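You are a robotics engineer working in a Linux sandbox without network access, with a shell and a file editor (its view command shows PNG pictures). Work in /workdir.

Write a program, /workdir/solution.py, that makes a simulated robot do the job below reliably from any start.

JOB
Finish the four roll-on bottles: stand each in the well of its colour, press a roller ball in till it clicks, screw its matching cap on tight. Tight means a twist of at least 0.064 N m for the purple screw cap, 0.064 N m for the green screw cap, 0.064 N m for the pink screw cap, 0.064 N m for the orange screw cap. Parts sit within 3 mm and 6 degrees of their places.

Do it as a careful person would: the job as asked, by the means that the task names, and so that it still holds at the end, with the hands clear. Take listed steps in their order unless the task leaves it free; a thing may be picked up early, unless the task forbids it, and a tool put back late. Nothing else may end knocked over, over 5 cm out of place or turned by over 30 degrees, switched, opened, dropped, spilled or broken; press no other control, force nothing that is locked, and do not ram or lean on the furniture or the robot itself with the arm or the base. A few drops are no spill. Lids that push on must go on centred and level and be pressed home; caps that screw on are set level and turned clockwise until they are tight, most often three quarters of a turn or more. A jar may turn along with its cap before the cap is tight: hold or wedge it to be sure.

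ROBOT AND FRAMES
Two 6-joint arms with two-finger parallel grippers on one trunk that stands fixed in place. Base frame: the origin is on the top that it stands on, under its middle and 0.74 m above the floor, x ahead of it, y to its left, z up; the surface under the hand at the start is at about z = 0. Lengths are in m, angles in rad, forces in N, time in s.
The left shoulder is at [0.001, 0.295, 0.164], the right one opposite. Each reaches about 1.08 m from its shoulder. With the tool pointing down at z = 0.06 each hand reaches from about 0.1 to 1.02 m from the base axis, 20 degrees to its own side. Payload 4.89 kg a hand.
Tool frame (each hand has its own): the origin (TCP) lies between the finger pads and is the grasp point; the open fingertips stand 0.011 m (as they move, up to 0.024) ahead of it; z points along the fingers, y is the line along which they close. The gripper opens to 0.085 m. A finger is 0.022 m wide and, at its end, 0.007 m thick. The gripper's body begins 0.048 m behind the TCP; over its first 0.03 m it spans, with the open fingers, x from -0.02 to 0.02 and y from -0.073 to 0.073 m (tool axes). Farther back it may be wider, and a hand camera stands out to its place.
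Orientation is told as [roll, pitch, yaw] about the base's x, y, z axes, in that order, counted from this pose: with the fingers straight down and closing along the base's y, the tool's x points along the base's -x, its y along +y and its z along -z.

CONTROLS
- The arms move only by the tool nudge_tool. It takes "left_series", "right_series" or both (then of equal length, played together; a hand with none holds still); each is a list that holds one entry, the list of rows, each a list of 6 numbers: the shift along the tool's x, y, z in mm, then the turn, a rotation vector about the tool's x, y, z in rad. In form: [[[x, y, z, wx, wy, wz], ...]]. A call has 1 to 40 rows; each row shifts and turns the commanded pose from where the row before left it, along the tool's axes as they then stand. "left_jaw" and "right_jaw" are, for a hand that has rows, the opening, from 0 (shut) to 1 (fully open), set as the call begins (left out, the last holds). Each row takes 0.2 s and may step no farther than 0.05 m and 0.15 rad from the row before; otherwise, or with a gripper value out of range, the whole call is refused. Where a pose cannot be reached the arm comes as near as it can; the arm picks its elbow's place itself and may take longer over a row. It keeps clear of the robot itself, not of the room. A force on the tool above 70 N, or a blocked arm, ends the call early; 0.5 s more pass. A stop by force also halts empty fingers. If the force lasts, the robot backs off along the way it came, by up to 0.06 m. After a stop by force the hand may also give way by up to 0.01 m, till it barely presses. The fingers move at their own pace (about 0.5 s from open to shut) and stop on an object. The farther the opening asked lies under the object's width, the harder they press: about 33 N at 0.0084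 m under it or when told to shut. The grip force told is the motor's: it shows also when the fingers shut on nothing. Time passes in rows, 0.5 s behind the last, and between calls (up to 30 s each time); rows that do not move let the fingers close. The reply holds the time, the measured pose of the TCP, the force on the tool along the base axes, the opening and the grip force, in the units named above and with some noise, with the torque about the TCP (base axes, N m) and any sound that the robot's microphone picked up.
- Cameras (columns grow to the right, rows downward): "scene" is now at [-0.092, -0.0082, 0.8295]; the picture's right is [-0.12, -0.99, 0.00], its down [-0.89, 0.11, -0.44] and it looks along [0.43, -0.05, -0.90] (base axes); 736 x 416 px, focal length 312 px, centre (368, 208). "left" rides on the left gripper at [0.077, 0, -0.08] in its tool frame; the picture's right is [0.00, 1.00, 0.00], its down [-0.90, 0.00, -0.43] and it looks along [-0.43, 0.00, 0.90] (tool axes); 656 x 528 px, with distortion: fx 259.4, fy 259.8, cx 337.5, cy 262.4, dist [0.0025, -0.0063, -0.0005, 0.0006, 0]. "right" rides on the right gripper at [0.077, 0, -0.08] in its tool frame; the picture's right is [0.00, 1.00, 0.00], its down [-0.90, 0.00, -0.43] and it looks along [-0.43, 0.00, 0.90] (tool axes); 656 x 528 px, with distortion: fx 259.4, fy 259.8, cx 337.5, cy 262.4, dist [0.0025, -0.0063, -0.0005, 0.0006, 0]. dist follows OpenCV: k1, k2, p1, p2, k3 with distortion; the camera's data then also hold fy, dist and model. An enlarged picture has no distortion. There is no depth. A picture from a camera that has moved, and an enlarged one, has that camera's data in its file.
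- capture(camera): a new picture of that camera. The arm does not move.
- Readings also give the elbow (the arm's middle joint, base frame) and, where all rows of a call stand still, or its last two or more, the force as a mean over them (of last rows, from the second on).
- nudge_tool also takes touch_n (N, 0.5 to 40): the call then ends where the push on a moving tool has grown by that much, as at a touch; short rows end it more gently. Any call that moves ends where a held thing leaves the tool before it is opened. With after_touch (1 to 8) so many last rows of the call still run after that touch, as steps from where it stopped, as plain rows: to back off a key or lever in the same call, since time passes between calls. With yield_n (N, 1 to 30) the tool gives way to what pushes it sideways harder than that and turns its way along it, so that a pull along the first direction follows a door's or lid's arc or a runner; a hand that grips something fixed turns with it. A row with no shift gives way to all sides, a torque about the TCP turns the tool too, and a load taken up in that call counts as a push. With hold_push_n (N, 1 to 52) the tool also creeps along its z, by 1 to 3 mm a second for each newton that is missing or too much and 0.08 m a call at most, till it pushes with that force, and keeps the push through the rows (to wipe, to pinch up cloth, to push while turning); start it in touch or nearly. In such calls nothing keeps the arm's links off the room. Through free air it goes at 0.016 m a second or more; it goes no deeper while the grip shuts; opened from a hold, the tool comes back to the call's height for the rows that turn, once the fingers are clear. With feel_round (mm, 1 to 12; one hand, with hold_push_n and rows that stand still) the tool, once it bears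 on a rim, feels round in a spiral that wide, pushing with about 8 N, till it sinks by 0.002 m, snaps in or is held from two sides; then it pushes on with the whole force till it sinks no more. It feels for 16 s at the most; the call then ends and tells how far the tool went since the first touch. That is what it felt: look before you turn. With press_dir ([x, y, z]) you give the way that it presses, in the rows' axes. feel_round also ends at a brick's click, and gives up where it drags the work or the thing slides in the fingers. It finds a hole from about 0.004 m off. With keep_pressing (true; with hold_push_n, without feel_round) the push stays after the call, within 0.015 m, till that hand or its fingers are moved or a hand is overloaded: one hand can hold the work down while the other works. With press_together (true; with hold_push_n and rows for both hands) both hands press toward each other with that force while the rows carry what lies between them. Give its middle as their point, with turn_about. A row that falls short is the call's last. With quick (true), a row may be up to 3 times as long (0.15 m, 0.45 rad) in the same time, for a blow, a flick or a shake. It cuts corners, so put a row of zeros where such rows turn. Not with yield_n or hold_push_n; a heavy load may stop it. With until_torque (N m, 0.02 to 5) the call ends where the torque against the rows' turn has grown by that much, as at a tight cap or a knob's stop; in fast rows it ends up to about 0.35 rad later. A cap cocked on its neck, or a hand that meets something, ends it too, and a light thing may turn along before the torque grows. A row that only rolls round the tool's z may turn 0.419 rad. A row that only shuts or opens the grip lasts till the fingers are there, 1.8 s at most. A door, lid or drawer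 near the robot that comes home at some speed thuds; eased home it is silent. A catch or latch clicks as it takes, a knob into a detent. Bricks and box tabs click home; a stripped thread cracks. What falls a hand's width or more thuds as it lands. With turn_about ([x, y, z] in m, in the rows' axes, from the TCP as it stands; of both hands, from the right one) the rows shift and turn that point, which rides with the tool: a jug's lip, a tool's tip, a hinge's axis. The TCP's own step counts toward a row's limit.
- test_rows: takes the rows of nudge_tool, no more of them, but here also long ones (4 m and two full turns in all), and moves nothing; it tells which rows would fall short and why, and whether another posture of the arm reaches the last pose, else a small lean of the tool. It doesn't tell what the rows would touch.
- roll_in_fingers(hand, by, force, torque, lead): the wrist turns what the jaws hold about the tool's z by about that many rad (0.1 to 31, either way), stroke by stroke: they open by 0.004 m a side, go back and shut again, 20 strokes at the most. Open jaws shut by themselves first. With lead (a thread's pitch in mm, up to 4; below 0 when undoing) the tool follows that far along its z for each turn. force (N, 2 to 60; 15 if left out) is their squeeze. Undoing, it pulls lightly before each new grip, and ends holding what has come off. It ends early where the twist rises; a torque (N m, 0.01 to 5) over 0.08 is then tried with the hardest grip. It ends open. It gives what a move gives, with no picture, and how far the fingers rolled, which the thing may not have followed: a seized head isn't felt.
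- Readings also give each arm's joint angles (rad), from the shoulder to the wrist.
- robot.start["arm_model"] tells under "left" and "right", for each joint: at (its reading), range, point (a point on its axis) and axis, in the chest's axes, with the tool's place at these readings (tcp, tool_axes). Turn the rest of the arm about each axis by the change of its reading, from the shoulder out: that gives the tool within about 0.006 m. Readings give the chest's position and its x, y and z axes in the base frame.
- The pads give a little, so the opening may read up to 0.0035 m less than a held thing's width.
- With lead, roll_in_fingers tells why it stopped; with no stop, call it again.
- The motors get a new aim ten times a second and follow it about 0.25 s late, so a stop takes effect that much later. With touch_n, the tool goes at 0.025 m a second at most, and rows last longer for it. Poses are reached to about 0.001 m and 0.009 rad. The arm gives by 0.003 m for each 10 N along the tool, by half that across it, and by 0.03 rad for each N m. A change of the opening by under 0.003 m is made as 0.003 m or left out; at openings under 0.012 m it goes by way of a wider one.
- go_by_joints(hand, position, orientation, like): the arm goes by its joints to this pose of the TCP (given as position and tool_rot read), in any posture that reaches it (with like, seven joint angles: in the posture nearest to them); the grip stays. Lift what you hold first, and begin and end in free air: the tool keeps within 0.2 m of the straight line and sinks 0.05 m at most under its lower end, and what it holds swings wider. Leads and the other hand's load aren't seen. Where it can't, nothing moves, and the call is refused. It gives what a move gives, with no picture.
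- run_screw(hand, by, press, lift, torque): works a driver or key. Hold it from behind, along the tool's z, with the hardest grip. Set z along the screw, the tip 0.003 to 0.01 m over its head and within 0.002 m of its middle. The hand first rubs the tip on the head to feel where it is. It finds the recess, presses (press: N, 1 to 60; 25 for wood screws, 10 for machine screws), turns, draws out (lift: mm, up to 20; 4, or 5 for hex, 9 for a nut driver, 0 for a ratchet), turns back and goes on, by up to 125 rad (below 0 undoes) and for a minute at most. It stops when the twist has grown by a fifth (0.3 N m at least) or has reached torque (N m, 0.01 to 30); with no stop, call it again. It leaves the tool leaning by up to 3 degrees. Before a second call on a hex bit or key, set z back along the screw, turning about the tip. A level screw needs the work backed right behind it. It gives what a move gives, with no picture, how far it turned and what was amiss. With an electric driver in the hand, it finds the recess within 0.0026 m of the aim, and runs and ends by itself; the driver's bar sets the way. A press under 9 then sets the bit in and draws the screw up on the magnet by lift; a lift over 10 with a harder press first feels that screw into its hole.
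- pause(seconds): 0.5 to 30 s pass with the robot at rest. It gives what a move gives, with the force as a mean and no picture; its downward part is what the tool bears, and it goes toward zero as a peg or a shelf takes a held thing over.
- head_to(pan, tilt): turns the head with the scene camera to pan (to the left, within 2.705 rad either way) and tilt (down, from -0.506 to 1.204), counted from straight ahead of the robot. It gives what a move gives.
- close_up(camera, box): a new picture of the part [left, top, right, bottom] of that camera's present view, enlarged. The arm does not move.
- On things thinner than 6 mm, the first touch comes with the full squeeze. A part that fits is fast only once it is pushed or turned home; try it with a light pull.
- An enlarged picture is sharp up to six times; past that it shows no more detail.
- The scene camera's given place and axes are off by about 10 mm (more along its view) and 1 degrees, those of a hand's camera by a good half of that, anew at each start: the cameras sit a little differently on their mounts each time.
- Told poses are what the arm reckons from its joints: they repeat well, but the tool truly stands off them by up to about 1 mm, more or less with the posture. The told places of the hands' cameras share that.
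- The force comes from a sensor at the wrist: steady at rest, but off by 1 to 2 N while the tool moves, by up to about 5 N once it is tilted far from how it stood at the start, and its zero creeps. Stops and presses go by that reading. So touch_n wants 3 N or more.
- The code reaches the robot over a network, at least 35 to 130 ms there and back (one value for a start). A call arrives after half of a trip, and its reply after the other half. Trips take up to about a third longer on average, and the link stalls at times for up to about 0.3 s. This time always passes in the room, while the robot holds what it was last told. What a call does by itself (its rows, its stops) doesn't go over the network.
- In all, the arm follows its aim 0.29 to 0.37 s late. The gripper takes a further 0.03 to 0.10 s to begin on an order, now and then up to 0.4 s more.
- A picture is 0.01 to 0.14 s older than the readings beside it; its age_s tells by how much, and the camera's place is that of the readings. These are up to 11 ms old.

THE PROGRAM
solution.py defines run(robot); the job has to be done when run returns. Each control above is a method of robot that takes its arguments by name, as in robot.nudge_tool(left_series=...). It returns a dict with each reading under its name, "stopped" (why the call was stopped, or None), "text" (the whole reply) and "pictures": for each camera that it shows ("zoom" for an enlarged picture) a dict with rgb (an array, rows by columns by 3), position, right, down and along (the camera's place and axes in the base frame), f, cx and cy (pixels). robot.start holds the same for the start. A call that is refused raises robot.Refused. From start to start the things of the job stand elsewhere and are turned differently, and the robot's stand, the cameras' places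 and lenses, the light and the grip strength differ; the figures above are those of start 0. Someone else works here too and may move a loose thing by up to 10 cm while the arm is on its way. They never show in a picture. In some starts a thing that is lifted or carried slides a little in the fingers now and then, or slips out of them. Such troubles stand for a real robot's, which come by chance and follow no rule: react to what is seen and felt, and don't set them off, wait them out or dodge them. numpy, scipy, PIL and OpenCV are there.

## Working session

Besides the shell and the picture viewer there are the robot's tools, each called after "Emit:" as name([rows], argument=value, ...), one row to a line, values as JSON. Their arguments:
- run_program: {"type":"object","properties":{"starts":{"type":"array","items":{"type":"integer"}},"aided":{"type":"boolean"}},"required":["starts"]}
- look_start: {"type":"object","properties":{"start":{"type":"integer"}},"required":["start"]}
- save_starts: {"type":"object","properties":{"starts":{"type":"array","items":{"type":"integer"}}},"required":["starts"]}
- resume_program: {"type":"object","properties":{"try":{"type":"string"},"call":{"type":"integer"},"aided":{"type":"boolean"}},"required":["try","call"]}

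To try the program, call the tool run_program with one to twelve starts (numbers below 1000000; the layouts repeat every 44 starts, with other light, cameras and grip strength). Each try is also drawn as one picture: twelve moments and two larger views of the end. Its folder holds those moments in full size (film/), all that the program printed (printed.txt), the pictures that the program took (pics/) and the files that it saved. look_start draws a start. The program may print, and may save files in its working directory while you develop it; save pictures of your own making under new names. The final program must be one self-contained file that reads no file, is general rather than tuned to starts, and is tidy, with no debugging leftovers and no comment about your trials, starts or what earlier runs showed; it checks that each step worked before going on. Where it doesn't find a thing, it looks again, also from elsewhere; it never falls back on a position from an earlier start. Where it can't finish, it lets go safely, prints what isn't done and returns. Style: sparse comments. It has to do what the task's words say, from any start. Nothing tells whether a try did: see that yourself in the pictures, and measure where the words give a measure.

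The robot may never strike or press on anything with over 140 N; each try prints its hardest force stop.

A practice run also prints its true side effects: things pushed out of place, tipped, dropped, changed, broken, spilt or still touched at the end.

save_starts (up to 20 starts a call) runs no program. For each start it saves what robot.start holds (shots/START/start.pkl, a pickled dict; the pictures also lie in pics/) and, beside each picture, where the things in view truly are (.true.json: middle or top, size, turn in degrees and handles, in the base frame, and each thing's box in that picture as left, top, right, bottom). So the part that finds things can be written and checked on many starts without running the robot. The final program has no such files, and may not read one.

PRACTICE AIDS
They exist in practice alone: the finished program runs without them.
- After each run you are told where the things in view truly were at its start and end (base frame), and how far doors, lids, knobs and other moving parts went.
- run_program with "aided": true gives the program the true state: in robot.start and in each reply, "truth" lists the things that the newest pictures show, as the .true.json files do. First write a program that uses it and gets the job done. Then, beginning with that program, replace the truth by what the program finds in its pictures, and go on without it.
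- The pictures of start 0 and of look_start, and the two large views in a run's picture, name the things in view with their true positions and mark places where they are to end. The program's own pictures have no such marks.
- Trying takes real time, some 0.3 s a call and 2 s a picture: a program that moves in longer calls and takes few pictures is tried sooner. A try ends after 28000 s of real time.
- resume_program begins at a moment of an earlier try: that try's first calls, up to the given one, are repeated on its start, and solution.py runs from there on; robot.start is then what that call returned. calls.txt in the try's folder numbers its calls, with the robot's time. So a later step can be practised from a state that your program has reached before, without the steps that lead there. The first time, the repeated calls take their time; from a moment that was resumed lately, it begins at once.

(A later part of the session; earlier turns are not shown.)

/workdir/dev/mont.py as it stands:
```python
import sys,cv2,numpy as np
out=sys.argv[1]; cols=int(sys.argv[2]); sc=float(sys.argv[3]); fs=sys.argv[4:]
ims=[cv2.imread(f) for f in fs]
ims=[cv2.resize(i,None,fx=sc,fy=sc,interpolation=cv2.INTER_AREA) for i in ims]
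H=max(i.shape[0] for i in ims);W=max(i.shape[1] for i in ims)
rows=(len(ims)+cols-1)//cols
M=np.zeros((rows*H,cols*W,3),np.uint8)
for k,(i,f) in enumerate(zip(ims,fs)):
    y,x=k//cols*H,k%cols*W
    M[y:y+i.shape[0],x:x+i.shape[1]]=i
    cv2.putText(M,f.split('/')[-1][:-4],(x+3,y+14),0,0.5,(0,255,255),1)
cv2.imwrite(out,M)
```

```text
truly, at the start (base frame, m): lavender oil bottle middle [0.175, -0.069, 0.048], turned -1.0 degrees; mint oil bottle middle [0.341, 0.132, 0.048], turned -165.0 degrees; rose oil bottle middle [0.362, 0.206, 0.048], turned 26.0 degrees; orange oil bottle middle [0.418, 0.343, 0.013], turned 80.0 degrees; roller ball middle [0.354, -0.23, 0.031], turned -99.0 degrees; purple screw cap middle [0.216, -0.237, 0.024], turned 130.0 degrees; roller ball middle [0.348, -0.274, 0.031], turned -99.0 degrees; green screw cap middle [0.421, 0.071, 0.024], turned -55.0 degrees; roller ball middle [0.341, -0.319, 0.031], turned -99.0 degrees; pink screw cap middle [0.21, 0.015, 0.024], turned -112.0 degrees; roller ball middle [0.334, -0.363, 0.031], turned -99.0 degrees; orange screw cap middle [0.423, -0.373, 0.016], turned 12.0 degrees; roll-on bottle leaflet middle [0.599, 0.004, 0.133], turned -97.0 degrees; grey work board middle [0.31, -0.054, 0.014], turned -99.0 degrees; capping block middle [0.29, -0.051, 0.03], turned -99.0 degrees
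truly, at the end (base frame, m): lavender oil bottle middle [0.175, -0.069, 0.048], turned -1.0 degrees; mint oil bottle middle [0.341, 0.132, 0.048], turned -165.0 degrees; rose oil bottle middle [0.362, 0.206, 0.048], turned 26.0 degrees; orange oil bottle middle [0.418, 0.343, 0.013], turned 80.0 degrees; roller ball middle [0.354, -0.23, 0.031], turned -99.0 degrees; purple screw cap middle [0.216, -0.237, 0.024], turned 130.0 degrees; roller ball middle [0.348, -0.274, 0.031], turned -99.0 degrees; green screw cap middle [0.421, 0.071, 0.024], turned -55.0 degrees; roller ball middle [0.341, -0.319, 0.031], turned -99.0 degrees; pink screw cap middle [0.21, 0.015, 0.024], turned -112.0 degrees; roller ball middle [0.334, -0.363, 0.031], turned -99.0 degrees; orange screw cap middle [0.423, -0.373, 0.016], turned 12.0 degrees; roll-on bottle leaflet middle [0.599, 0.004, 0.133], turned -97.0 degrees; grey work board middle [0.31, -0.054, 0.014], turned -99.0 degrees; capping block middle [0.29, -0.051, 0.03], turned -99.0 degrees
ame': 'capping block', 'centre': [0.29, -0.051, 0.03], 'size': [0.244, 0.084, 0.036], 'yaw': -99.0, 'tilt': 0, 'foot_top_z': [0.012, 0.048]}], 'pictures': {}}
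{'stopped': None, 'text': 'every row is in reach', 'every row is in reach': '', 'truth': [{'name': 'lavender oil bottle', 'centre': [0.175, -0.069, 0.048], 'size': [0.025, 0.025, 0.071], 'yaw': -1.0, 'tilt': 0, 'foot_top_z': [0.012, 0.083]}, {'name': 'mint oil bottle', 'centre': [0.341, 0.132, 0.048], 'size': [0.025, 0.025, 0.071], 'yaw': -165.0, 'tilt': 0, 'foot_top_z': [0.012, 0.083]}, {'name': 'rose oil bottle', 'centre': [0.362, 0.206, 0.048], 'size': [0.025, 0.025, 0.071], 'yaw': 26.0, 'tilt': 0, 'foot_top_z': [0.012, 0.083]}, {'name': 'orange oil bottle', 'centre': [0.418, 0.343, 0.013], 'size': [0.025, 0.025, 0.071], 'yaw': 80.0, 'tilt': 90, 'foot_top_z': [0.0, 0.025]}, {'name': 'roller ball', 'centre': [0.354, -0.23, 0.031], 'size': [0.016, 0.016, 0.024], 'yaw': -99.0, 'tilt': 0, 'foot_top_z': [0.019, 0.043]}, {'name': 'purple screw cap', 'centre': [0.216, -0.237, 0.024], 'size': [0.024, 0.024, 0.031], 'yaw': 130.0, 'tilt': 90, 'foot_top_z': [0.01, 0.039]}, {'name': 'roller ball', 'centre': [0.348, -0.274, 0.031], 'size': [0.016, 0.016, 0.024], 'yaw': -99.0, 'tilt': 0, 'foot_top_z': [0.019, 0.043]}, {'name': 'green screw cap', 'centre': [0.421, 0.071, 0.024], 'size': [0.024, 0.024, 0.031], 'yaw': -55.0, 'tilt': 90, 'foot_top_z': [0.009, 0.039]}, {'name': 'roller ball', 'centre': [0.341, -0.319, 0.031], 'size': [0.016, 0.016, 0.024], 'yaw': -99.0, 'tilt': 0, 'foot_top_z': [0.019, 0.043]}, {'name': 'pink screw cap', 'centre': [0.21, 0.015, 0.024], 'size': [0.024, 0.024, 0.031], 'yaw': -112.0, 'tilt': 90, 'foot_top_z': [0.009, 0.039]}, {'name': 'roller ball', 'centre': [0.334, -0.363, 0.031], 'size': [0.016, 0.016, 0.024], 'yaw': -99.0, 'tilt': 0, 'foot_top_z': [0.019, 0.043]}, {'name': 'orange screw cap', 'centre': [0.423, -0.373, 0.016], 'size': [0.024, 0.024, 0.031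], 'yaw': 12.0, 'tilt': 180, 'foot_top_z': [0.0, 0.031]}, {'name': 'roll-on bottle leaflet', 'centre': [0.599, 0.004, 0.133], 'size': [0.42, 0.193, 0.265], 'yaw': -97.0, 'tilt': 0, 'foot_top_z': [0.0, 0.265]}, {'name': 'grey work board', 'centre': [0.31, -0.054, 0.014], 'size': [0.7, 0.27, 0.028], 'yaw': -99.0, 'tilt': 0, 'foot_top_z': [0.0, 0.028]}, {'name': 'capping block', 'centre': [0.29, -0.051, 0.03], 'size': [0.244, 0.084, 0.036], 'yaw': -99.0, 'tilt': 0, 'foot_top_z': [0.012, 0.048]}], 'pictures': {}}
end 1798982222.9096832

start 7: the program ran to its end; ended at 11 s after 8 calls; force stops 0; side effects: none; picture: runs/017_start7/film.png
truly, at the start (base frame, m): lavender oil bottle middle [0.237, 0.338, 0.048], turned 90.0 degrees; mint oil bottle middle [0.214, 0.199, 0.048], turned 61.0 degrees; rose oil bottle middle [0.421, 0.332, 0.048], turned 79.0 degrees; orange oil bottle middle [0.456, 0.114, 0.048], turned -114.0 degrees; roller ball middle [0.417, -0.169, 0.031], turned -89.0 degrees; purple screw cap middle [0.452, -0.109, 0.024], turned 153.0 degrees; roller ball middle [0.418, -0.214, 0.031], turned -89.0 degrees; green screw cap middle [0.344, -0.342, 0.024], turned -2.0 degrees; roller ball middle [0.419, -0.259, 0.031], turned -89.0 degrees; pink screw cap middle [0.247, 0.079, 0.024], turned 136.0 degrees; roller ball middle [0.419, -0.304, 0.031], turned -89.0 degrees; orange screw cap middle [0.468, -0.169, 0.024], turned -148.0 degrees; roll-on bottle leaflet middle [0.596, 0.038, 0.133], turned -89.0 degrees; capping block middle [0.324, -0.003, 0.03], turned -89.0 degrees; grey work board middle [0.344, -0.002, 0.014], turned -89.0 degrees
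truly, at the end (base frame, m): lavender oil bottle middle [0.237, 0.338, 0.048], turned 90.0 degrees; mint oil bottle middle [0.214, 0.199, 0.048], turned 61.0 degrees; rose oil bottle middle [0.421, 0.332, 0.048], turned 79.0 degrees; orange oil bottle middle [0.456, 0.114, 0.048], turned -114.0 degrees; roller ball middle [0.417, -0.169, 0.031], turned -89.0 degrees; purple screw cap middle [0.452, -0.109, 0.024], turned 153.0 degrees; roller ball middle [0.418, -0.214, 0.031], turned -89.0 degrees; green screw cap middle [0.344, -0.342, 0.024], turned -2.0 degrees; roller ball middle [0.419, -0.259, 0.031], turned -89.0 degrees; pink screw cap middle [0.247, 0.079, 0.024], turned 136.0 degrees; roller ball middle [0.419, -0.304, 0.031], turned -89.0 degrees; orange screw cap middle [0.468, -0.169, 0.024], turned -148.0 degrees; roll-on bottle leaflet middle [0.596, 0.038, 0.133], turned -89.0 degrees; capping block middle [0.324, -0.003, 0.03], turned -89.0 degrees; grey work board middle [0.344, -0.002, 0.014], turned -89.0 degrees
would fall short': "row 2, 3 (row 2: the arm would meet the robot's body; short by 0.279 m and 0.0 rad; no clear posture reaches the last pose from here; it does with the tool turned by [-0.262, 0.0, 0.0] rad about the base axes)", 'truth': [{'name': 'lavender oil bottle', 'centre': [0.237, 0.338, 0.048], 'size': [0.025, 0.025, 0.071], 'yaw': 90.0, 'tilt': 0, 'foot_top_z': [0.012, 0.083]}, {'name': 'mint oil bottle', 'centre': [0.214, 0.199, 0.048], 'size': [0.025, 0.025, 0.071], 'yaw': 61.0, 'tilt': 0, 'foot_top_z': [0.012, 0.083]}, {'name': 'rose oil bottle', 'centre': [0.421, 0.332, 0.048], 'size': [0.025, 0.025, 0.071], 'yaw': 79.0, 'tilt': 0, 'foot_top_z': [0.012, 0.083]}, {'name': 'orange oil bottle', 'centre': [0.456, 0.114, 0.048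], 'size': [0.025, 0.025, 0.071], 'yaw': -114.0, 'tilt': 0, 'foot_top_z': [0.012, 0.083]}, {'name': 'roller ball', 'centre': [0.417, -0.169, 0.031], 'size': [0.016, 0.016, 0.024], 'yaw': -89.0, 'tilt': 0, 'foot_top_z': [0.019, 0.043]}, {'name': 'purple screw cap', 'centre': [0.452, -0.109, 0.024], 'size': [0.024, 0.024, 0.031], 'yaw': 153.0, 'tilt': 90, 'foot_top_z': [0.012, 0.036]}, {'name': 'roller ball', 'centre': [0.418, -0.214, 0.031], 'size': [0.016, 0.016, 0.024], 'yaw': -89.0, 'tilt': 0, 'foot_top_z': [0.019, 0.043]}, {'name': 'green screw cap', 'centre': [0.344, -0.342, 0.024], 'size': [0.024, 0.024, 0.031], 'yaw': -2.0, 'tilt': 90, 'foot_top_z': [0.012, 0.036]}, {'name': 'roller ball', 'centre': [0.419, -0.259, 0.031], 'size': [0.016, 0.016, 0.024], 'yaw': -89.0, 'tilt': 0, 'foot_top_z': [0.019, 0.043]}, {'name': 'pink screw cap', 'centre': [0.247, 0.079, 0.024], 'size': [0.024, 0.024, 0.031], 'yaw': 136.0, 'tilt': 90, 'foot_top_z': [0.012, 0.036]}, {'name': 'roller ball', 'centre': [0.419, -0.304, 0.031], 'size': [0.016, 0.016, 0.024], 'yaw': -89.0, 'tilt': 0, 'foot_top_z': [0.019, 0.043]}, {'name': 'orange screw cap', 'centre': [0.468, -0.169, 0.024], 'size': [0.024, 0.024, 0.031], 'yaw': -148.0, 'tilt': 90, 'foot_top_z': [0.012, 0.036]}, {'name': 'roll-on bottle leaflet', 'centre': [0.596, 0.038, 0.133], 'size': [0.42, 0.193, 0.265], 'yaw': -89.0, 'tilt': 0, 'foot_top_z': [0.0, 0.265]}, {'name': 'capping block', 'centre': [0.324, -0.003, 0.03], 'size': [0.244, 0.084, 0.036], 'yaw': -89.0, 'tilt': 0, 'foot_top_z': [0.012, 0.048]}, {'name': 'grey work board', 'centre': [0.344, -0.002, 0.014], 'size': [0.7, 0.27, 0.028], 'yaw': -89.0, 'tilt': 0, 'foot_top_z': [0.0, 0.028]}], 'pictures': {}}
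end 1798982245.6024535

start 8: the program ran to its end; ended at 11 s after 8 calls; force stops 0; side effects: none; picture: runs/017_start8/film.png
truly, at the start (base frame, m): lavender oil bottle middle [0.274, 0.125, 0.048], turned -113.0 degrees; mint oil bottle middle [0.314, 0.196, 0.048], turned -150.0 degrees; rose oil bottle middle [0.266, 0.213, 0.048], turned 89.0 degrees; orange oil bottle middle [0.131, 0.007, 0.048], turned -178.0 degrees; roller ball middle [0.349, -0.154, 0.031], turned -76.0 degrees; purple screw cap middle [0.053, -0.078, 0.012], turned 50.0 degrees; roller ball middle [0.361, -0.198, 0.031], turned -76.0 degrees; green screw cap middle [0.439, -0.252, 0.024], turned 94.0 degrees; roller ball middle [0.372, -0.242, 0.031], turned -76.0 degrees; pink screw cap middle [0.144, -0.113, 0.024], turned 98.0 degrees; roller ball middle [0.383, -0.285, 0.031], turned -76.0 degrees; orange screw cap middle [0.286, 0.022, 0.024], turned -78.0 degrees; roll-on bottle leaflet middle [0.52, -0.022, 0.133], turned -77.0 degrees
truly, at the end (base frame, m): lavender oil bottle middle [0.274, 0.125, 0.048], turned -113.0 degrees; mint oil bottle middle [0.314, 0.196, 0.048], turned -150.0 degrees; rose oil bottle middle [0.266, 0.213, 0.048], turned 89.0 degrees; orange oil bottle middle [0.131, 0.007, 0.048], turned -178.0 degrees; roller ball middle [0.349, -0.154, 0.031], turned -76.0 degrees; purple screw cap middle [0.053, -0.078, 0.012], turned 50.0 degrees; roller ball middle [0.361, -0.198, 0.031], turned -76.0 degrees; green screw cap middle [0.439, -0.252, 0.024], turned 94.0 degrees; roller ball middle [0.372, -0.242, 0.031], turned -76.0 degrees; pink screw cap middle [0.144, -0.113, 0.024], turned 98.0 degrees; roller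 ball middle [0.383, -0.285, 0.031], turned -76.0 degrees; orange screw cap middle [0.286, 0.022, 0.024], turned -78.0 degrees; roll-on bottle leaflet middle [0.52, -0.022, 0.133], turned -77.0 degrees
'centre': [0.383, -0.285, 0.031], 'size': [0.016, 0.016, 0.024], 'yaw': -76.0, 'tilt': 0, 'foot_top_z': [0.019, 0.043]}, {'name': 'orange screw cap', 'centre': [0.286, 0.022, 0.024], 'size': [0.024, 0.024, 0.031], 'yaw': -78.0, 'tilt': 90, 'foot_top_z': [0.011, 0.038]}, {'name': 'roll-on bottle leaflet', 'centre': [0.52, -0.022, 0.133], 'size': [0.42, 0.193, 0.265], 'yaw': -77.0, 'tilt': 0, 'foot_top_z': [0.0, 0.265]}], 'pictures': {}}
{'stopped': None, 'text': 'every row is in reach', 'every row is in reach': '', 'truth': [{'name': 'lavender oil bottle', 'centre': [0.274, 0.125, 0.048], 'size': [0.025, 0.025, 0.071], 'yaw': -113.0, 'tilt': 0, 'foot_top_z': [0.012, 0.083]}, {'name': 'mint oil bottle', 'centre': [0.314, 0.196, 0.048], 'size': [0.025, 0.025, 0.071], 'yaw': -150.0, 'tilt': 0, 'foot_top_z': [0.012, 0.083]}, {'name': 'rose oil bottle', 'centre': [0.266, 0.213, 0.048], 'size': [0.025, 0.025, 0.071], 'yaw': 89.0, 'tilt': 0, 'foot_top_z': [0.012, 0.083]}, {'name': 'orange oil bottle', 'centre': [0.131, 0.007, 0.048], 'size': [0.025, 0.025, 0.071], 'yaw': -178.0, 'tilt': 0, 'foot_top_z': [0.012, 0.083]}, {'name': 'roller ball', 'centre': [0.349, -0.154, 0.031], 'size': [0.016, 0.016, 0.024], 'yaw': -76.0, 'tilt': 0, 'foot_top_z': [0.019, 0.043]}, {'name': 'purple screw cap', 'centre': [0.053, -0.078, 0.012], 'size': [0.024, 0.024, 0.031], 'yaw': 50.0, 'tilt': 90, 'foot_top_z': [-0.003, 0.027]}, {'name': 'roller ball', 'centre': [0.361, -0.198, 0.031], 'size': [0.016, 0.016, 0.024], 'yaw': -76.0, 'tilt': 0, 'foot_top_z': [0.019, 0.043]}, {'name': 'green screw cap',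 'centre': [0.439, -0.252, 0.024], 'size': [0.024, 0.024, 0.031], 'yaw': 94.0, 'tilt': 88, 'foot_top_z': [0.009, 0.039]}, {'name': 'roller ball', 'centre': [0.372, -0.242, 0.031], 'size': [0.016, 0.016, 0.024], 'yaw': -76.0, 'tilt': 0, 'foot_top_z': [0.019, 0.043]}, {'name': 'pink screw cap', 'centre': [0.144, -0.113, 0.024], 'size': [0.024, 0.024, 0.031], 'yaw': 98.0, 'tilt': 90, 'foot_top_z': [0.011, 0.038]}, {'name': 'roller ball', 'centre': [0.383, -0.285, 0.031], 'size': [0.016, 0.016, 0.024], 'yaw': -76.0, 'tilt': 0, 'foot_top_z': [0.019, 0.043]}, {'name': 'orange screw cap', 'centre': [0.286, 0.022, 0.024], 'size': [0.024, 0.024, 0.031], 'yaw': -78.0, 'tilt': 90, 'foot_top_z': [0.011, 0.038]}, {'name': 'roll-on bottle leaflet', 'centre': [0.52, -0.022, 0.133], 'size': [0.42, 0.193, 0.265], 'yaw': -77.0, 'tilt': 0, 'foot_top_z': [0.0, 0.265]}], 'pictures': {}}
end 1798982222.9508796

start 9: the program ran to its end; ended at 11 s after 8 calls; force stops 0; side effects: none; picture: runs/017_start9/film.png
truly, at the start (base frame, m): lavender oil bottle middle [0.421, 0.15, 0.048], turned 27.0 degrees; mint oil bottle middle [0.44, 0.014, 0.048], turned 49.0 degrees; rose oil bottle middle [0.46, 0.326, 0.048], turned -75.0 degrees; orange oil bottle middle [0.472, 0.23, 0.048], turned 31.0 degrees; roller ball middle [0.414, -0.154, 0.031], turned -94.0 degrees; purple screw cap middle [0.423, -0.117, 0.024], turned 172.0 degrees; roller ball middle [0.41, -0.199, 0.031], turned -94.0 degrees; green screw cap middle [0.469, -0.392, 0.012], turned 111.0 degrees; roller ball middle [0.407, -0.244, 0.031], turned -94.0 degrees; pink screw cap middle [0.235, -0.083, 0.024], turned 123.0 degrees; roller ball middle [0.403, -0.289, 0.031], turned -94.0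 degrees; orange screw cap middle [0.227, -0.319, 0.024], turned -56.0 degrees; roll-on bottle leaflet middle [0.624, 0.091, 0.133], turned -98.0 degrees; capping block middle [0.337, 0.02, 0.03], turned -94.0 degrees; grey work board middle [0.357, 0.018, 0.014], turned -94.0 degrees
truly, at the end (base frame, m): lavender oil bottle middle [0.421, 0.15, 0.048], turned 27.0 degrees; mint oil bottle middle [0.44, 0.014, 0.048], turned 49.0 degrees; rose oil bottle middle [0.46, 0.326, 0.048], turned -75.0 degrees; orange oil bottle middle [0.472, 0.23, 0.048], turned 31.0 degrees; roller ball middle [0.414, -0.154, 0.031], turned -94.0 degrees; purple screw cap middle [0.423, -0.117, 0.024], turned 172.0 degrees; roller ball middle [0.41, -0.199, 0.031], turned -94.0 degrees; green screw cap middle [0.469, -0.392, 0.012], turned 111.0 degrees; roller ball middle [0.407, -0.244, 0.031], turned -94.0 degrees; pink screw cap middle [0.235, -0.083, 0.024], turned 123.0 degrees; roller ball middle [0.403, -0.289, 0.031], turned -94.0 degrees; orange screw cap middle [0.227, -0.319, 0.024], turned -56.0 degrees; roll-on bottle leaflet middle [0.624, 0.091, 0.133], turned -98.0 degrees; capping block middle [0.337, 0.02, 0.03], turned -94.0 degrees; grey work board middle [0.357, 0.018, 0.014], turned -94.0 degrees
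'name': 'grey work board', 'centre': [0.357, 0.018, 0.014], 'size': [0.7, 0.27, 0.028], 'yaw': -94.0, 'tilt': 0, 'foot_top_z': [0.0, 0.028]}], 'pictures': {}}
{'stopped': None, 'text': 'every row is in reach', 'every row is in reach': '', 'truth': [{'name': 'lavender oil bottle', 'centre': [0.421, 0.15, 0.048], 'size': [0.025, 0.025, 0.071], 'yaw': 27.0, 'tilt': 0, 'foot_top_z': [0.012, 0.083]}, {'name': 'mint oil bottle', 'centre': [0.44, 0.014, 0.048], 'size': [0.025, 0.025, 0.071], 'yaw': 49.0, 'tilt': 0, 'foot_top_z': [0.012, 0.083]}, {'name': 'rose oil bottle', 'centre': [0.46, 0.326, 0.048], 'size': [0.025, 0.025, 0.071], 'yaw': -75.0, 'tilt': 0, 'foot_top_z': [0.012, 0.083]}, {'name': 'orange oil bottle', 'centre': [0.472, 0.23, 0.048], 'size': [0.025, 0.025, 0.071], 'yaw': 31.0, 'tilt': 0, 'foot_top_z': [0.012, 0.083]}, {'name': 'roller ball', 'centre': [0.414, -0.154, 0.031], 'size': [0.016, 0.016, 0.024], 'yaw': -94.0, 'tilt': 0, 'foot_top_z': [0.019, 0.043]}, {'name': 'purple screw cap', 'centre': [0.423, -0.117, 0.024], 'size': [0.024, 0.024, 0.031], 'yaw': 172.0, 'tilt': 90, 'foot_top_z': [0.012, 0.036]}, {'name': 'roller ball', 'centre': [0.41, -0.199, 0.031], 'size': [0.016, 0.016, 0.024], 'yaw': -94.0, 'tilt': 0, 'foot_top_z': [0.019, 0.043]}, {'name': 'green screw cap', 'centre': [0.469, -0.392, 0.012], 'size': [0.024, 0.024, 0.031], 'yaw': 111.0, 'tilt': 90, 'foot_top_z': [-0.004, 0.028]}, {'name': 'roller ball', 'centre': [0.407, -0.244, 0.031], 'size': [0.016, 0.016, 0.024], 'yaw': -94.0, 'tilt': 0, 'foot_top_z': [0.019, 0.043]}, {'name': 'pink screw cap', 'centre': [0.235, -0.083, 0.024], 'size': [0.024, 0.024, 0.031], 'yaw': 123.0, 'tilt': 90, 'foot_top_z': [0.012, 0.036]}, {'name': 'roller ball', 'centre': [0.403, -0.289, 0.031], 'size': [0.016, 0.016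, 0.024], 'yaw': -94.0, 'tilt': 0, 'foot_top_z': [0.019, 0.043]}, {'name': 'orange screw cap', 'centre': [0.227, -0.319, 0.024], 'size': [0.024, 0.024, 0.031], 'yaw': -56.0, 'tilt': 90, 'foot_top_z': [0.012, 0.036]}, {'name': 'roll-on bottle leaflet', 'centre': [0.624, 0.091, 0.133], 'size': [0.42, 0.193, 0.265], 'yaw': -98.0, 'tilt': 0, 'foot_top_z': [0.0, 0.265]}, {'name': 'capping block', 'centre': [0.337, 0.02, 0.03], 'size': [0.244, 0.084, 0.036], 'yaw': -94.0, 'tilt': 0, 'foot_top_z': [0.012, 0.048]}, {'name': 'grey work board', 'centre': [0.357, 0.018, 0.014], 'size': [0.7, 0.27, 0.028], 'yaw': -94.0, 'tilt': 0, 'foot_top_z': [0.0, 0.028]}], 'pictures': {}}
end 1798982197.7119644

start 10: the program ran to its end; ended at 12 s after 8 calls; force stops 0; side effects: none; picture: runs/017_start10/film.png
truly, at the start (base frame, m): lavender oil bottle middle [0.392, -0.177, 0.048], turned 146.0 degrees; mint oil bottle middle [0.257, 0.081, 0.048], turned -72.0 degrees; rose oil bottle middle [0.395, 0.203, 0.048], turned 90.0 degrees; orange oil bottle middle [0.286, 0.268, 0.048], turned 140.0 degrees; roller ball middle [0.41, -0.217, 0.031], turned -80.0 degrees; purple screw cap middle [0.194, -0.132, 0.024], turned -60.0 degrees; roller ball middle [0.418, -0.261, 0.031], turned -80.0 degrees; green screw cap middle [0.247, -0.34, 0.024], turned 15.0 degrees; roller ball middle [0.425, -0.305, 0.031], turned -80.0 degrees; pink screw cap middle [0.439, -0.095, 0.024], turned 49.0 degrees; roller ball middle [0.433, -0.35, 0.031], turned -80.0 degrees; orange screw cap middle [0.482, -0.284, 0.024], turned 178.0 degrees; roll-on bottle leaflet middle [0.559, 0.037, 0.133], turned -80.0 degrees; capping block middle [0.293, -0.067, 0.03], turned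 -80.0 degrees; grey work board middle [0.313, -0.064, 0.014], turned -80.0 degrees
truly, at the end (base frame, m): lavender oil bottle middle [0.392, -0.177, 0.048], turned 146.0 degrees; mint oil bottle middle [0.257, 0.081, 0.048], turned -72.0 degrees; rose oil bottle middle [0.395, 0.203, 0.048], turned 90.0 degrees; orange oil bottle middle [0.286, 0.268, 0.048], turned 140.0 degrees; roller ball middle [0.41, -0.217, 0.031], turned -80.0 degrees; purple screw cap middle [0.194, -0.132, 0.024], turned -60.0 degrees; roller ball middle [0.418, -0.261, 0.031], turned -80.0 degrees; green screw cap middle [0.247, -0.34, 0.024], turned 15.0 degrees; roller ball middle [0.425, -0.305, 0.031], turned -80.0 degrees; pink screw cap middle [0.439, -0.095, 0.024], turned 49.0 degrees; roller ball middle [0.433, -0.35, 0.031], turned -80.0 degrees; orange screw cap middle [0.482, -0.284, 0.024], turned 178.0 degrees; roll-on bottle leaflet middle [0.559, 0.037, 0.133], turned -80.0 degrees; capping block middle [0.293, -0.067, 0.03], turned -80.0 degrees; grey work board middle [0.313, -0.064, 0.014], turned -80.0 degrees
: 'grey work board', 'centre': [0.313, -0.064, 0.014], 'size': [0.7, 0.27, 0.028], 'yaw': -80.0, 'tilt': 0, 'foot_top_z': [0.0, 0.028]}], 'pictures': {}}
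{'stopped': None, 'text': 'every row is in reach', 'every row is in reach': '', 'truth': [{'name': 'lavender oil bottle', 'centre': [0.392, -0.177, 0.048], 'size': [0.025, 0.025, 0.071], 'yaw': 146.0, 'tilt': 0, 'foot_top_z': [0.012, 0.083]}, {'name': 'mint oil bottle', 'centre': [0.257, 0.081, 0.048], 'size': [0.025, 0.025, 0.071], 'yaw': -72.0, 'tilt': 0, 'foot_top_z': [0.012, 0.083]}, {'name': 'rose oil bottle', 'centre': [0.395, 0.203, 0.048], 'size': [0.025, 0.025, 0.071], 'yaw': 90.0, 'tilt': 0, 'foot_top_z': [0.012, 0.083]}, {'name': 'orange oil bottle', 'centre': [0.286, 0.268, 0.048], 'size': [0.025, 0.025, 0.071], 'yaw': 140.0, 'tilt': 0, 'foot_top_z': [0.012, 0.083]}, {'name': 'roller ball', 'centre': [0.41, -0.217, 0.031], 'size': [0.016, 0.016, 0.024], 'yaw': -80.0, 'tilt': 0, 'foot_top_z': [0.019, 0.043]}, {'name': 'purple screw cap', 'centre': [0.194, -0.132, 0.024], 'size': [0.024, 0.024, 0.031], 'yaw': -60.0, 'tilt': 90, 'foot_top_z': [0.009, 0.038]}, {'name': 'roller ball', 'centre': [0.418, -0.261, 0.031], 'size': [0.016, 0.016, 0.024], 'yaw': -80.0, 'tilt': 0, 'foot_top_z': [0.019, 0.043]}, {'name': 'green screw cap', 'centre': [0.247, -0.34, 0.024], 'size': [0.024, 0.024, 0.031], 'yaw': 15.0, 'tilt': 90, 'foot_top_z': [0.007, 0.041]}, {'name': 'roller ball', 'centre': [0.425, -0.305, 0.031], 'size': [0.016, 0.016, 0.024], 'yaw': -80.0, 'tilt': 0, 'foot_top_z': [0.019, 0.043]}, {'name': 'pink screw cap', 'centre': [0.439, -0.095, 0.024], 'size': [0.024, 0.024, 0.031], 'yaw': 49.0, 'tilt': 90, 'foot_top_z': [0.007, 0.041]}, {'name': 'roller ball', 'centre': [0.433, -0.35, 0.031], 'size': [0.016, 0.016, 0.024], 'yaw': -80.0, 'tilt': 0, 'foot_top_z': [0.019, 0.043]}, {'name': 'orange screw cap', 'centre': [0.482, -0.284, 0.024], 'size': [0.024, 0.024, 0.031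], 'yaw': 178.0, 'tilt': 89, 'foot_top_z': [0.009, 0.039]}, {'name': 'roll-on bottle leaflet', 'centre': [0.559, 0.037, 0.133], 'size': [0.42, 0.193, 0.265], 'yaw': -80.0, 'tilt': 0, 'foot_top_z': [0.0, 0.265]}, {'name': 'capping block', 'centre': [0.293, -0.067, 0.03], 'size': [0.244, 0.084, 0.036], 'yaw': -80.0, 'tilt': 0, 'foot_top_z': [0.012, 0.048]}, {'name': 'grey work board', 'centre': [0.313, -0.064, 0.014], 'size': [0.7, 0.27, 0.028], 'yaw': -80.0, 'tilt': 0, 'foot_top_z': [0.0, 0.028]}], 'pictures': {}}
end 1798982246.6578732

start 11: the program ran to its end; ended at 11 s after 8 calls; force stops 0; side effects: none; picture: runs/017_start11/film.png
truly, at the start (base frame, m): lavender oil bottle middle [0.251, 0.375, 0.048], turned -57.0 degrees; mint oil bottle middle [0.422, 0.31, 0.048], turned 68.0 degrees; rose oil bottle middle [0.209, 0.105, 0.048], turned -51.0 degrees; orange oil bottle middle [0.332, 0.271, 0.048], turned -120.0 degrees; roller ball middle [0.383, -0.105, 0.031], turned -94.0 degrees; purple screw cap middle [0.177, -0.304, 0.012], turned -100.0 degrees; roller ball middle [0.38, -0.15, 0.031], turned -94.0 degrees; green screw cap middle [0.273, -0.264, 0.024], turned 75.0 degrees; roller ball middle [0.376, -0.195, 0.031], turned -94.0 degrees; pink screw cap middle [0.323, -0.162, 0.024], turned 91.0 degrees; roller ball middle [0.373, -0.24, 0.031], turned -94.0 degrees; orange screw cap middle [0.386, 0.016, 0.024], turned 9.0 degrees; roll-on bottle leaflet middle [0.601, 0.072, 0.133], turned -96.0 degrees; grey work board middle [0.326, 0.067, 0.014], turned -94.0 degrees; capping block middle [0.306, 0.068, 0.03], turned -94.0 degrees
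truly, at the end (base frame, m): lavender oil bottle middle [0.251, 0.375, 0.048], turned -57.0 degrees; mint oil bottle middle [0.422, 0.31, 0.048], turned 68.0 degrees; rose oil bottle middle [0.209, 0.105, 0.048], turned -51.0 degrees; orange oil bottle middle [0.332, 0.271, 0.048], turned -120.0 degrees; roller ball middle [0.383, -0.105, 0.031], turned -94.0 degrees; purple screw cap middle [0.177, -0.304, 0.012], turned -100.0 degrees; roller ball middle [0.38, -0.15, 0.031], turned -94.0 degrees; green screw cap middle [0.273, -0.264, 0.024], turned 75.0 degrees; roller ball middle [0.376, -0.195, 0.031], turned -94.0 degrees; pink screw cap middle [0.323, -0.162, 0.024], turned 91.0 degrees; roller ball middle [0.373, -0.24, 0.031], turned -94.0 degrees; orange screw cap middle [0.386, 0.016, 0.024], turned 9.0 degrees; roll-on bottle leaflet middle [0.601, 0.072, 0.133], turned -96.0 degrees; grey work board middle [0.326, 0.067, 0.014], turned -94.0 degrees; capping block middle [0.306, 0.068, 0.03], turned -94.0 degrees
t hand would fall short': "row 2, 3 (row 2: the arm would meet the robot's body; short by 0.229 m and 0.0 rad; no clear posture reaches the last pose from here; it does with the tool turned by [0.262, 0.0, 0.0] rad about the base axes)", 'truth': [{'name': 'lavender oil bottle', 'centre': [0.251, 0.375, 0.048], 'size': [0.025, 0.025, 0.071], 'yaw': -57.0, 'tilt': 0, 'foot_top_z': [0.012, 0.083]}, {'name': 'mint oil bottle', 'centre': [0.422, 0.31, 0.048], 'size': [0.025, 0.025, 0.071], 'yaw': 68.0, 'tilt': 0, 'foot_top_z': [0.012, 0.083]}, {'name': 'rose oil bottle', 'centre': [0.209, 0.105, 0.048], 'size': [0.025, 0.025, 0.071], 'yaw': -51.0, 'tilt': 0, 'foot_top_z': [0.012, 0.083]}, {'name': 'orange oil bottle', 'centre': [0.332, 0.271, 0.048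], 'size': [0.025, 0.025, 0.071], 'yaw': -120.0, 'tilt': 0, 'foot_top_z': [0.012, 0.083]}, {'name': 'roller ball', 'centre': [0.383, -0.105, 0.031], 'size': [0.016, 0.016, 0.024], 'yaw': -94.0, 'tilt': 0, 'foot_top_z': [0.019, 0.043]}, {'name': 'purple screw cap', 'centre': [0.177, -0.304, 0.012], 'size': [0.024, 0.024, 0.031], 'yaw': -100.0, 'tilt': 89, 'foot_top_z': [-0.005, 0.029]}, {'name': 'roller ball', 'centre': [0.38, -0.15, 0.031], 'size': [0.016, 0.016, 0.024], 'yaw': -94.0, 'tilt': 0, 'foot_top_z': [0.019, 0.043]}, {'name': 'green screw cap', 'centre': [0.273, -0.264, 0.024], 'size': [0.024, 0.024, 0.031], 'yaw': 75.0, 'tilt': 90, 'foot_top_z': [0.012, 0.036]}, {'name': 'roller ball', 'centre': [0.376, -0.195, 0.031], 'size': [0.016, 0.016, 0.024], 'yaw': -94.0, 'tilt': 0, 'foot_top_z': [0.019, 0.043]}, {'name': 'pink screw cap', 'centre': [0.323, -0.162, 0.024], 'size': [0.024, 0.024, 0.031], 'yaw': 91.0, 'tilt': 90, 'foot_top_z': [0.012, 0.036]}, {'name': 'roller ball', 'centre': [0.373, -0.24, 0.031], 'size': [0.016, 0.016, 0.024], 'yaw': -94.0, 'tilt': 0, 'foot_top_z': [0.019, 0.043]}, {'name': 'orange screw cap', 'centre': [0.386, 0.016, 0.024], 'size': [0.024, 0.024, 0.031], 'yaw': 9.0, 'tilt': 90, 'foot_top_z': [0.012, 0.036]}, {'name': 'roll-on bottle leaflet', 'centre': [0.601, 0.072, 0.133], 'size': [0.42, 0.193, 0.265], 'yaw': -96.0, 'tilt': 0, 'foot_top_z': [0.0, 0.265]}, {'name': 'grey work board', 'centre': [0.326, 0.067, 0.014], 'size': [0.7, 0.27, 0.028], 'yaw': -94.0, 'tilt': 0, 'foot_top_z': [0.0, 0.028]}, {'name': 'capping block', 'centre': [0.306, 0.068, 0.03], 'size': [0.244, 0.084, 0.036], 'yaw': -94.0, 'tilt': 0, 'foot_top_z': [0.012, 0.048]}], 'pictures': {}}
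end 1798982198.7471626

start 12: the program ran to its end; ended at 11 s after 8 calls; force stops 0; side effects: none; picture: runs/017_start12/film.png
truly, at the start (base frame, m): lavender oil bottle middle [0.384, -0.067, 0.048], turned -80.0 degrees; mint oil bottle middle [0.327, 0.322, 0.048], turned 54.0 degrees; rose oil bottle middle [0.242, 0.257, 0.048], turned 11.0 degrees; orange oil bottle middle [0.125, 0.276, 0.013], turned -125.0 degrees; roller ball middle [0.316, -0.154, 0.031], turned -100.0 degrees; purple screw cap middle [0.141, -0.131, 0.024], turned 156.0 degrees; roller ball middle [0.308, -0.198, 0.031], turned -100.0 degrees; green screw cap middle [0.382, -0.013, 0.024], turned -138.0 degrees; roller ball middle [0.3, -0.242, 0.031], turned -100.0 degrees; pink screw cap middle [0.113, 0.123, 0.012], turned -150.0 degrees; roller ball middle [0.293, -0.287, 0.031], turned -100.0 degrees; orange screw cap middle [0.199, -0.306, 0.024], turned 146.0 degrees; roll-on bottle leaflet middle [0.539, -0.056, 0.133], turned -97.0 degrees
truly, at the end (base frame, m): lavender oil bottle middle [0.384, -0.067, 0.048], turned -80.0 degrees; mint oil bottle middle [0.327, 0.322, 0.048], turned 54.0 degrees; rose oil bottle middle [0.242, 0.257, 0.048], turned 11.0 degrees; orange oil bottle middle [0.125, 0.276, 0.013], turned -125.0 degrees; roller ball middle [0.316, -0.154, 0.031], turned -100.0 degrees; purple screw cap middle [0.141, -0.131, 0.024], turned 156.0 degrees; roller ball middle [0.308, -0.198, 0.031], turned -100.0 degrees; green screw cap middle [0.382, -0.013, 0.024], turned -138.0 degrees; roller ball middle [0.3, -0.242, 0.031], turned -100.0 degrees; pink screw cap middle [0.113, 0.123, 0.012], turned -150.0 degrees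; roller ball middle [0.293, -0.287, 0.031], turned -100.0 degrees; orange screw cap middle [0.199, -0.306, 0.024], turned 146.0 degrees; roll-on bottle leaflet middle [0.539, -0.056, 0.133], turned -97.0 degrees
: [0.293, -0.287, 0.031], 'size': [0.016, 0.016, 0.024], 'yaw': -100.0, 'tilt': 0, 'foot_top_z': [0.019, 0.043]}, {'name': 'orange screw cap', 'centre': [0.199, -0.306, 0.024], 'size': [0.024, 0.024, 0.031], 'yaw': 146.0, 'tilt': 90, 'foot_top_z': [0.012, 0.036]}, {'name': 'roll-on bottle leaflet', 'centre': [0.539, -0.056, 0.133], 'size': [0.42, 0.193, 0.265], 'yaw': -97.0, 'tilt': 0, 'foot_top_z': [0.0, 0.265]}], 'pictures': {}}
{'stopped': None, 'text': 'every row is in reach', 'every row is in reach': '', 'truth': [{'name': 'lavender oil bottle', 'centre': [0.384, -0.067, 0.048], 'size': [0.025, 0.025, 0.071], 'yaw': -80.0, 'tilt': 0, 'foot_top_z': [0.012, 0.083]}, {'name': 'mint oil bottle', 'centre': [0.327, 0.322, 0.048], 'size': [0.025, 0.025, 0.071], 'yaw': 54.0, 'tilt': 0, 'foot_top_z': [0.012, 0.083]}, {'name': 'rose oil bottle', 'centre': [0.242, 0.257, 0.048], 'size': [0.025, 0.025, 0.071], 'yaw': 11.0, 'tilt': 0, 'foot_top_z': [0.012, 0.083]}, {'name': 'orange oil bottle', 'centre': [0.125, 0.276, 0.013], 'size': [0.025, 0.025, 0.071], 'yaw': -125.0, 'tilt': 90, 'foot_top_z': [0.0, 0.025]}, {'name': 'roller ball', 'centre': [0.316, -0.154, 0.031], 'size': [0.016, 0.016, 0.024], 'yaw': -100.0, 'tilt': 0, 'foot_top_z': [0.019, 0.043]}, {'name': 'purple screw cap', 'centre': [0.141, -0.131, 0.024], 'size': [0.024, 0.024, 0.031], 'yaw': 156.0, 'tilt': 90, 'foot_top_z': [0.012, 0.036]}, {'name': 'roller ball', 'centre': [0.308, -0.198, 0.031], 'size': [0.016, 0.016, 0.024], 'yaw': -100.0, 'tilt': 0, 'foot_top_z': [0.019, 0.043]}, {'name': 'green screw cap',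 'centre': [0.382, -0.013, 0.024], 'size': [0.024, 0.024, 0.031], 'yaw': -138.0, 'tilt': 90, 'foot_top_z': [0.012, 0.036]}, {'name': 'roller ball', 'centre': [0.3, -0.242, 0.031], 'size': [0.016, 0.016, 0.024], 'yaw': -100.0, 'tilt': 0, 'foot_top_z': [0.019, 0.043]}, {'name': 'pink screw cap', 'centre': [0.113, 0.123, 0.012], 'size': [0.024, 0.024, 0.031], 'yaw': -150.0, 'tilt': 89, 'foot_top_z': [-0.005, 0.029]}, {'name': 'roller ball', 'centre': [0.293, -0.287, 0.031], 'size': [0.016, 0.016, 0.024], 'yaw': -100.0, 'tilt': 0, 'foot_top_z': [0.019, 0.043]}, {'name': 'orange screw cap', 'centre': [0.199, -0.306, 0.024], 'size': [0.024, 0.024, 0.031], 'yaw': 146.0, 'tilt': 90, 'foot_top_z': [0.012, 0.036]}, {'name': 'roll-on bottle leaflet', 'centre': [0.539, -0.056, 0.133], 'size': [0.42, 0.193, 0.265], 'yaw': -97.0, 'tilt': 0, 'foot_top_z': [0.0, 0.265]}], 'pictures': {}}
end 1798982245.3365412
```

```bash
cd /workdir; ls runs; grep -h 'begin\|^end' runs/*/printed.txt | tr '\n' ' '
```

```text
002_start1
005_start0
007_start0
008_start0
009_start0
010_start0
011_start0
012_start0
013_start0
014_start0
015_start0
016_start0
017_start1
017_start10
017_start11
017_start12
017_start2
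017_start3
017_start4
017_start5
017_start6
017_start7
017_start8
017_start9
begin 1798982178.1390018 end 1798982198.9619148 begin 1798982227.9920714 end 1798982246.6578732 begin 1798982177.9020336 end 1798982198.7471626 begin 1798982227.0531192 end 1798982245.3365412 begin 1798982203.221261 end 1798982225.0836425 begin 1798982177.7746751 end 1798982196.9138248 begin 1798982203.2000034 end 1798982223.6439934 begin 1798982222.6403658 end 1798982241.4564354 begin 1798982203.1706185 end 1798982222.9096832 begin 1798982227.071721 end 1798982245.6024535 begin 1798982203.1892257 end 1798982222.9508796 begin 1798982178.0051548 end 1798982197.7119644 
```

```bash
cd /workdir; head -5 runs/017_start1/printed.txt; ls runs/017_start1/pics; python3 dev/mont.py dev/m.png 3 0.9 $(for s in 1 2 3 4 5 6 7 8 9 10 11 12; do ls runs/017_start$s/pics/*zoom.png | head -1; done)
```

```text
begin 1798982178.1390018
(416, 736, 3) 707.1 369.2 226.5 0.900141716003418
(416, 736, 3) 578.6 602.5 242.0 1.859699010848999
(416, 736, 3) 578.6 133.5 242.0 2.8730759620666504
(416, 736, 3) 306.0 368.0 208.0 3.795650005340576
000_left.json
000_left.png
000_right.json
000_right.png
000_scene.json
000_scene.png
001_zoom.json
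001_zoom.png
002_zoom.json
002_zoom.png
003_zoom.json
003_zoom.png
004_zoom.json
004_zoom.png
009_zoom.json
009_zoom.png
```

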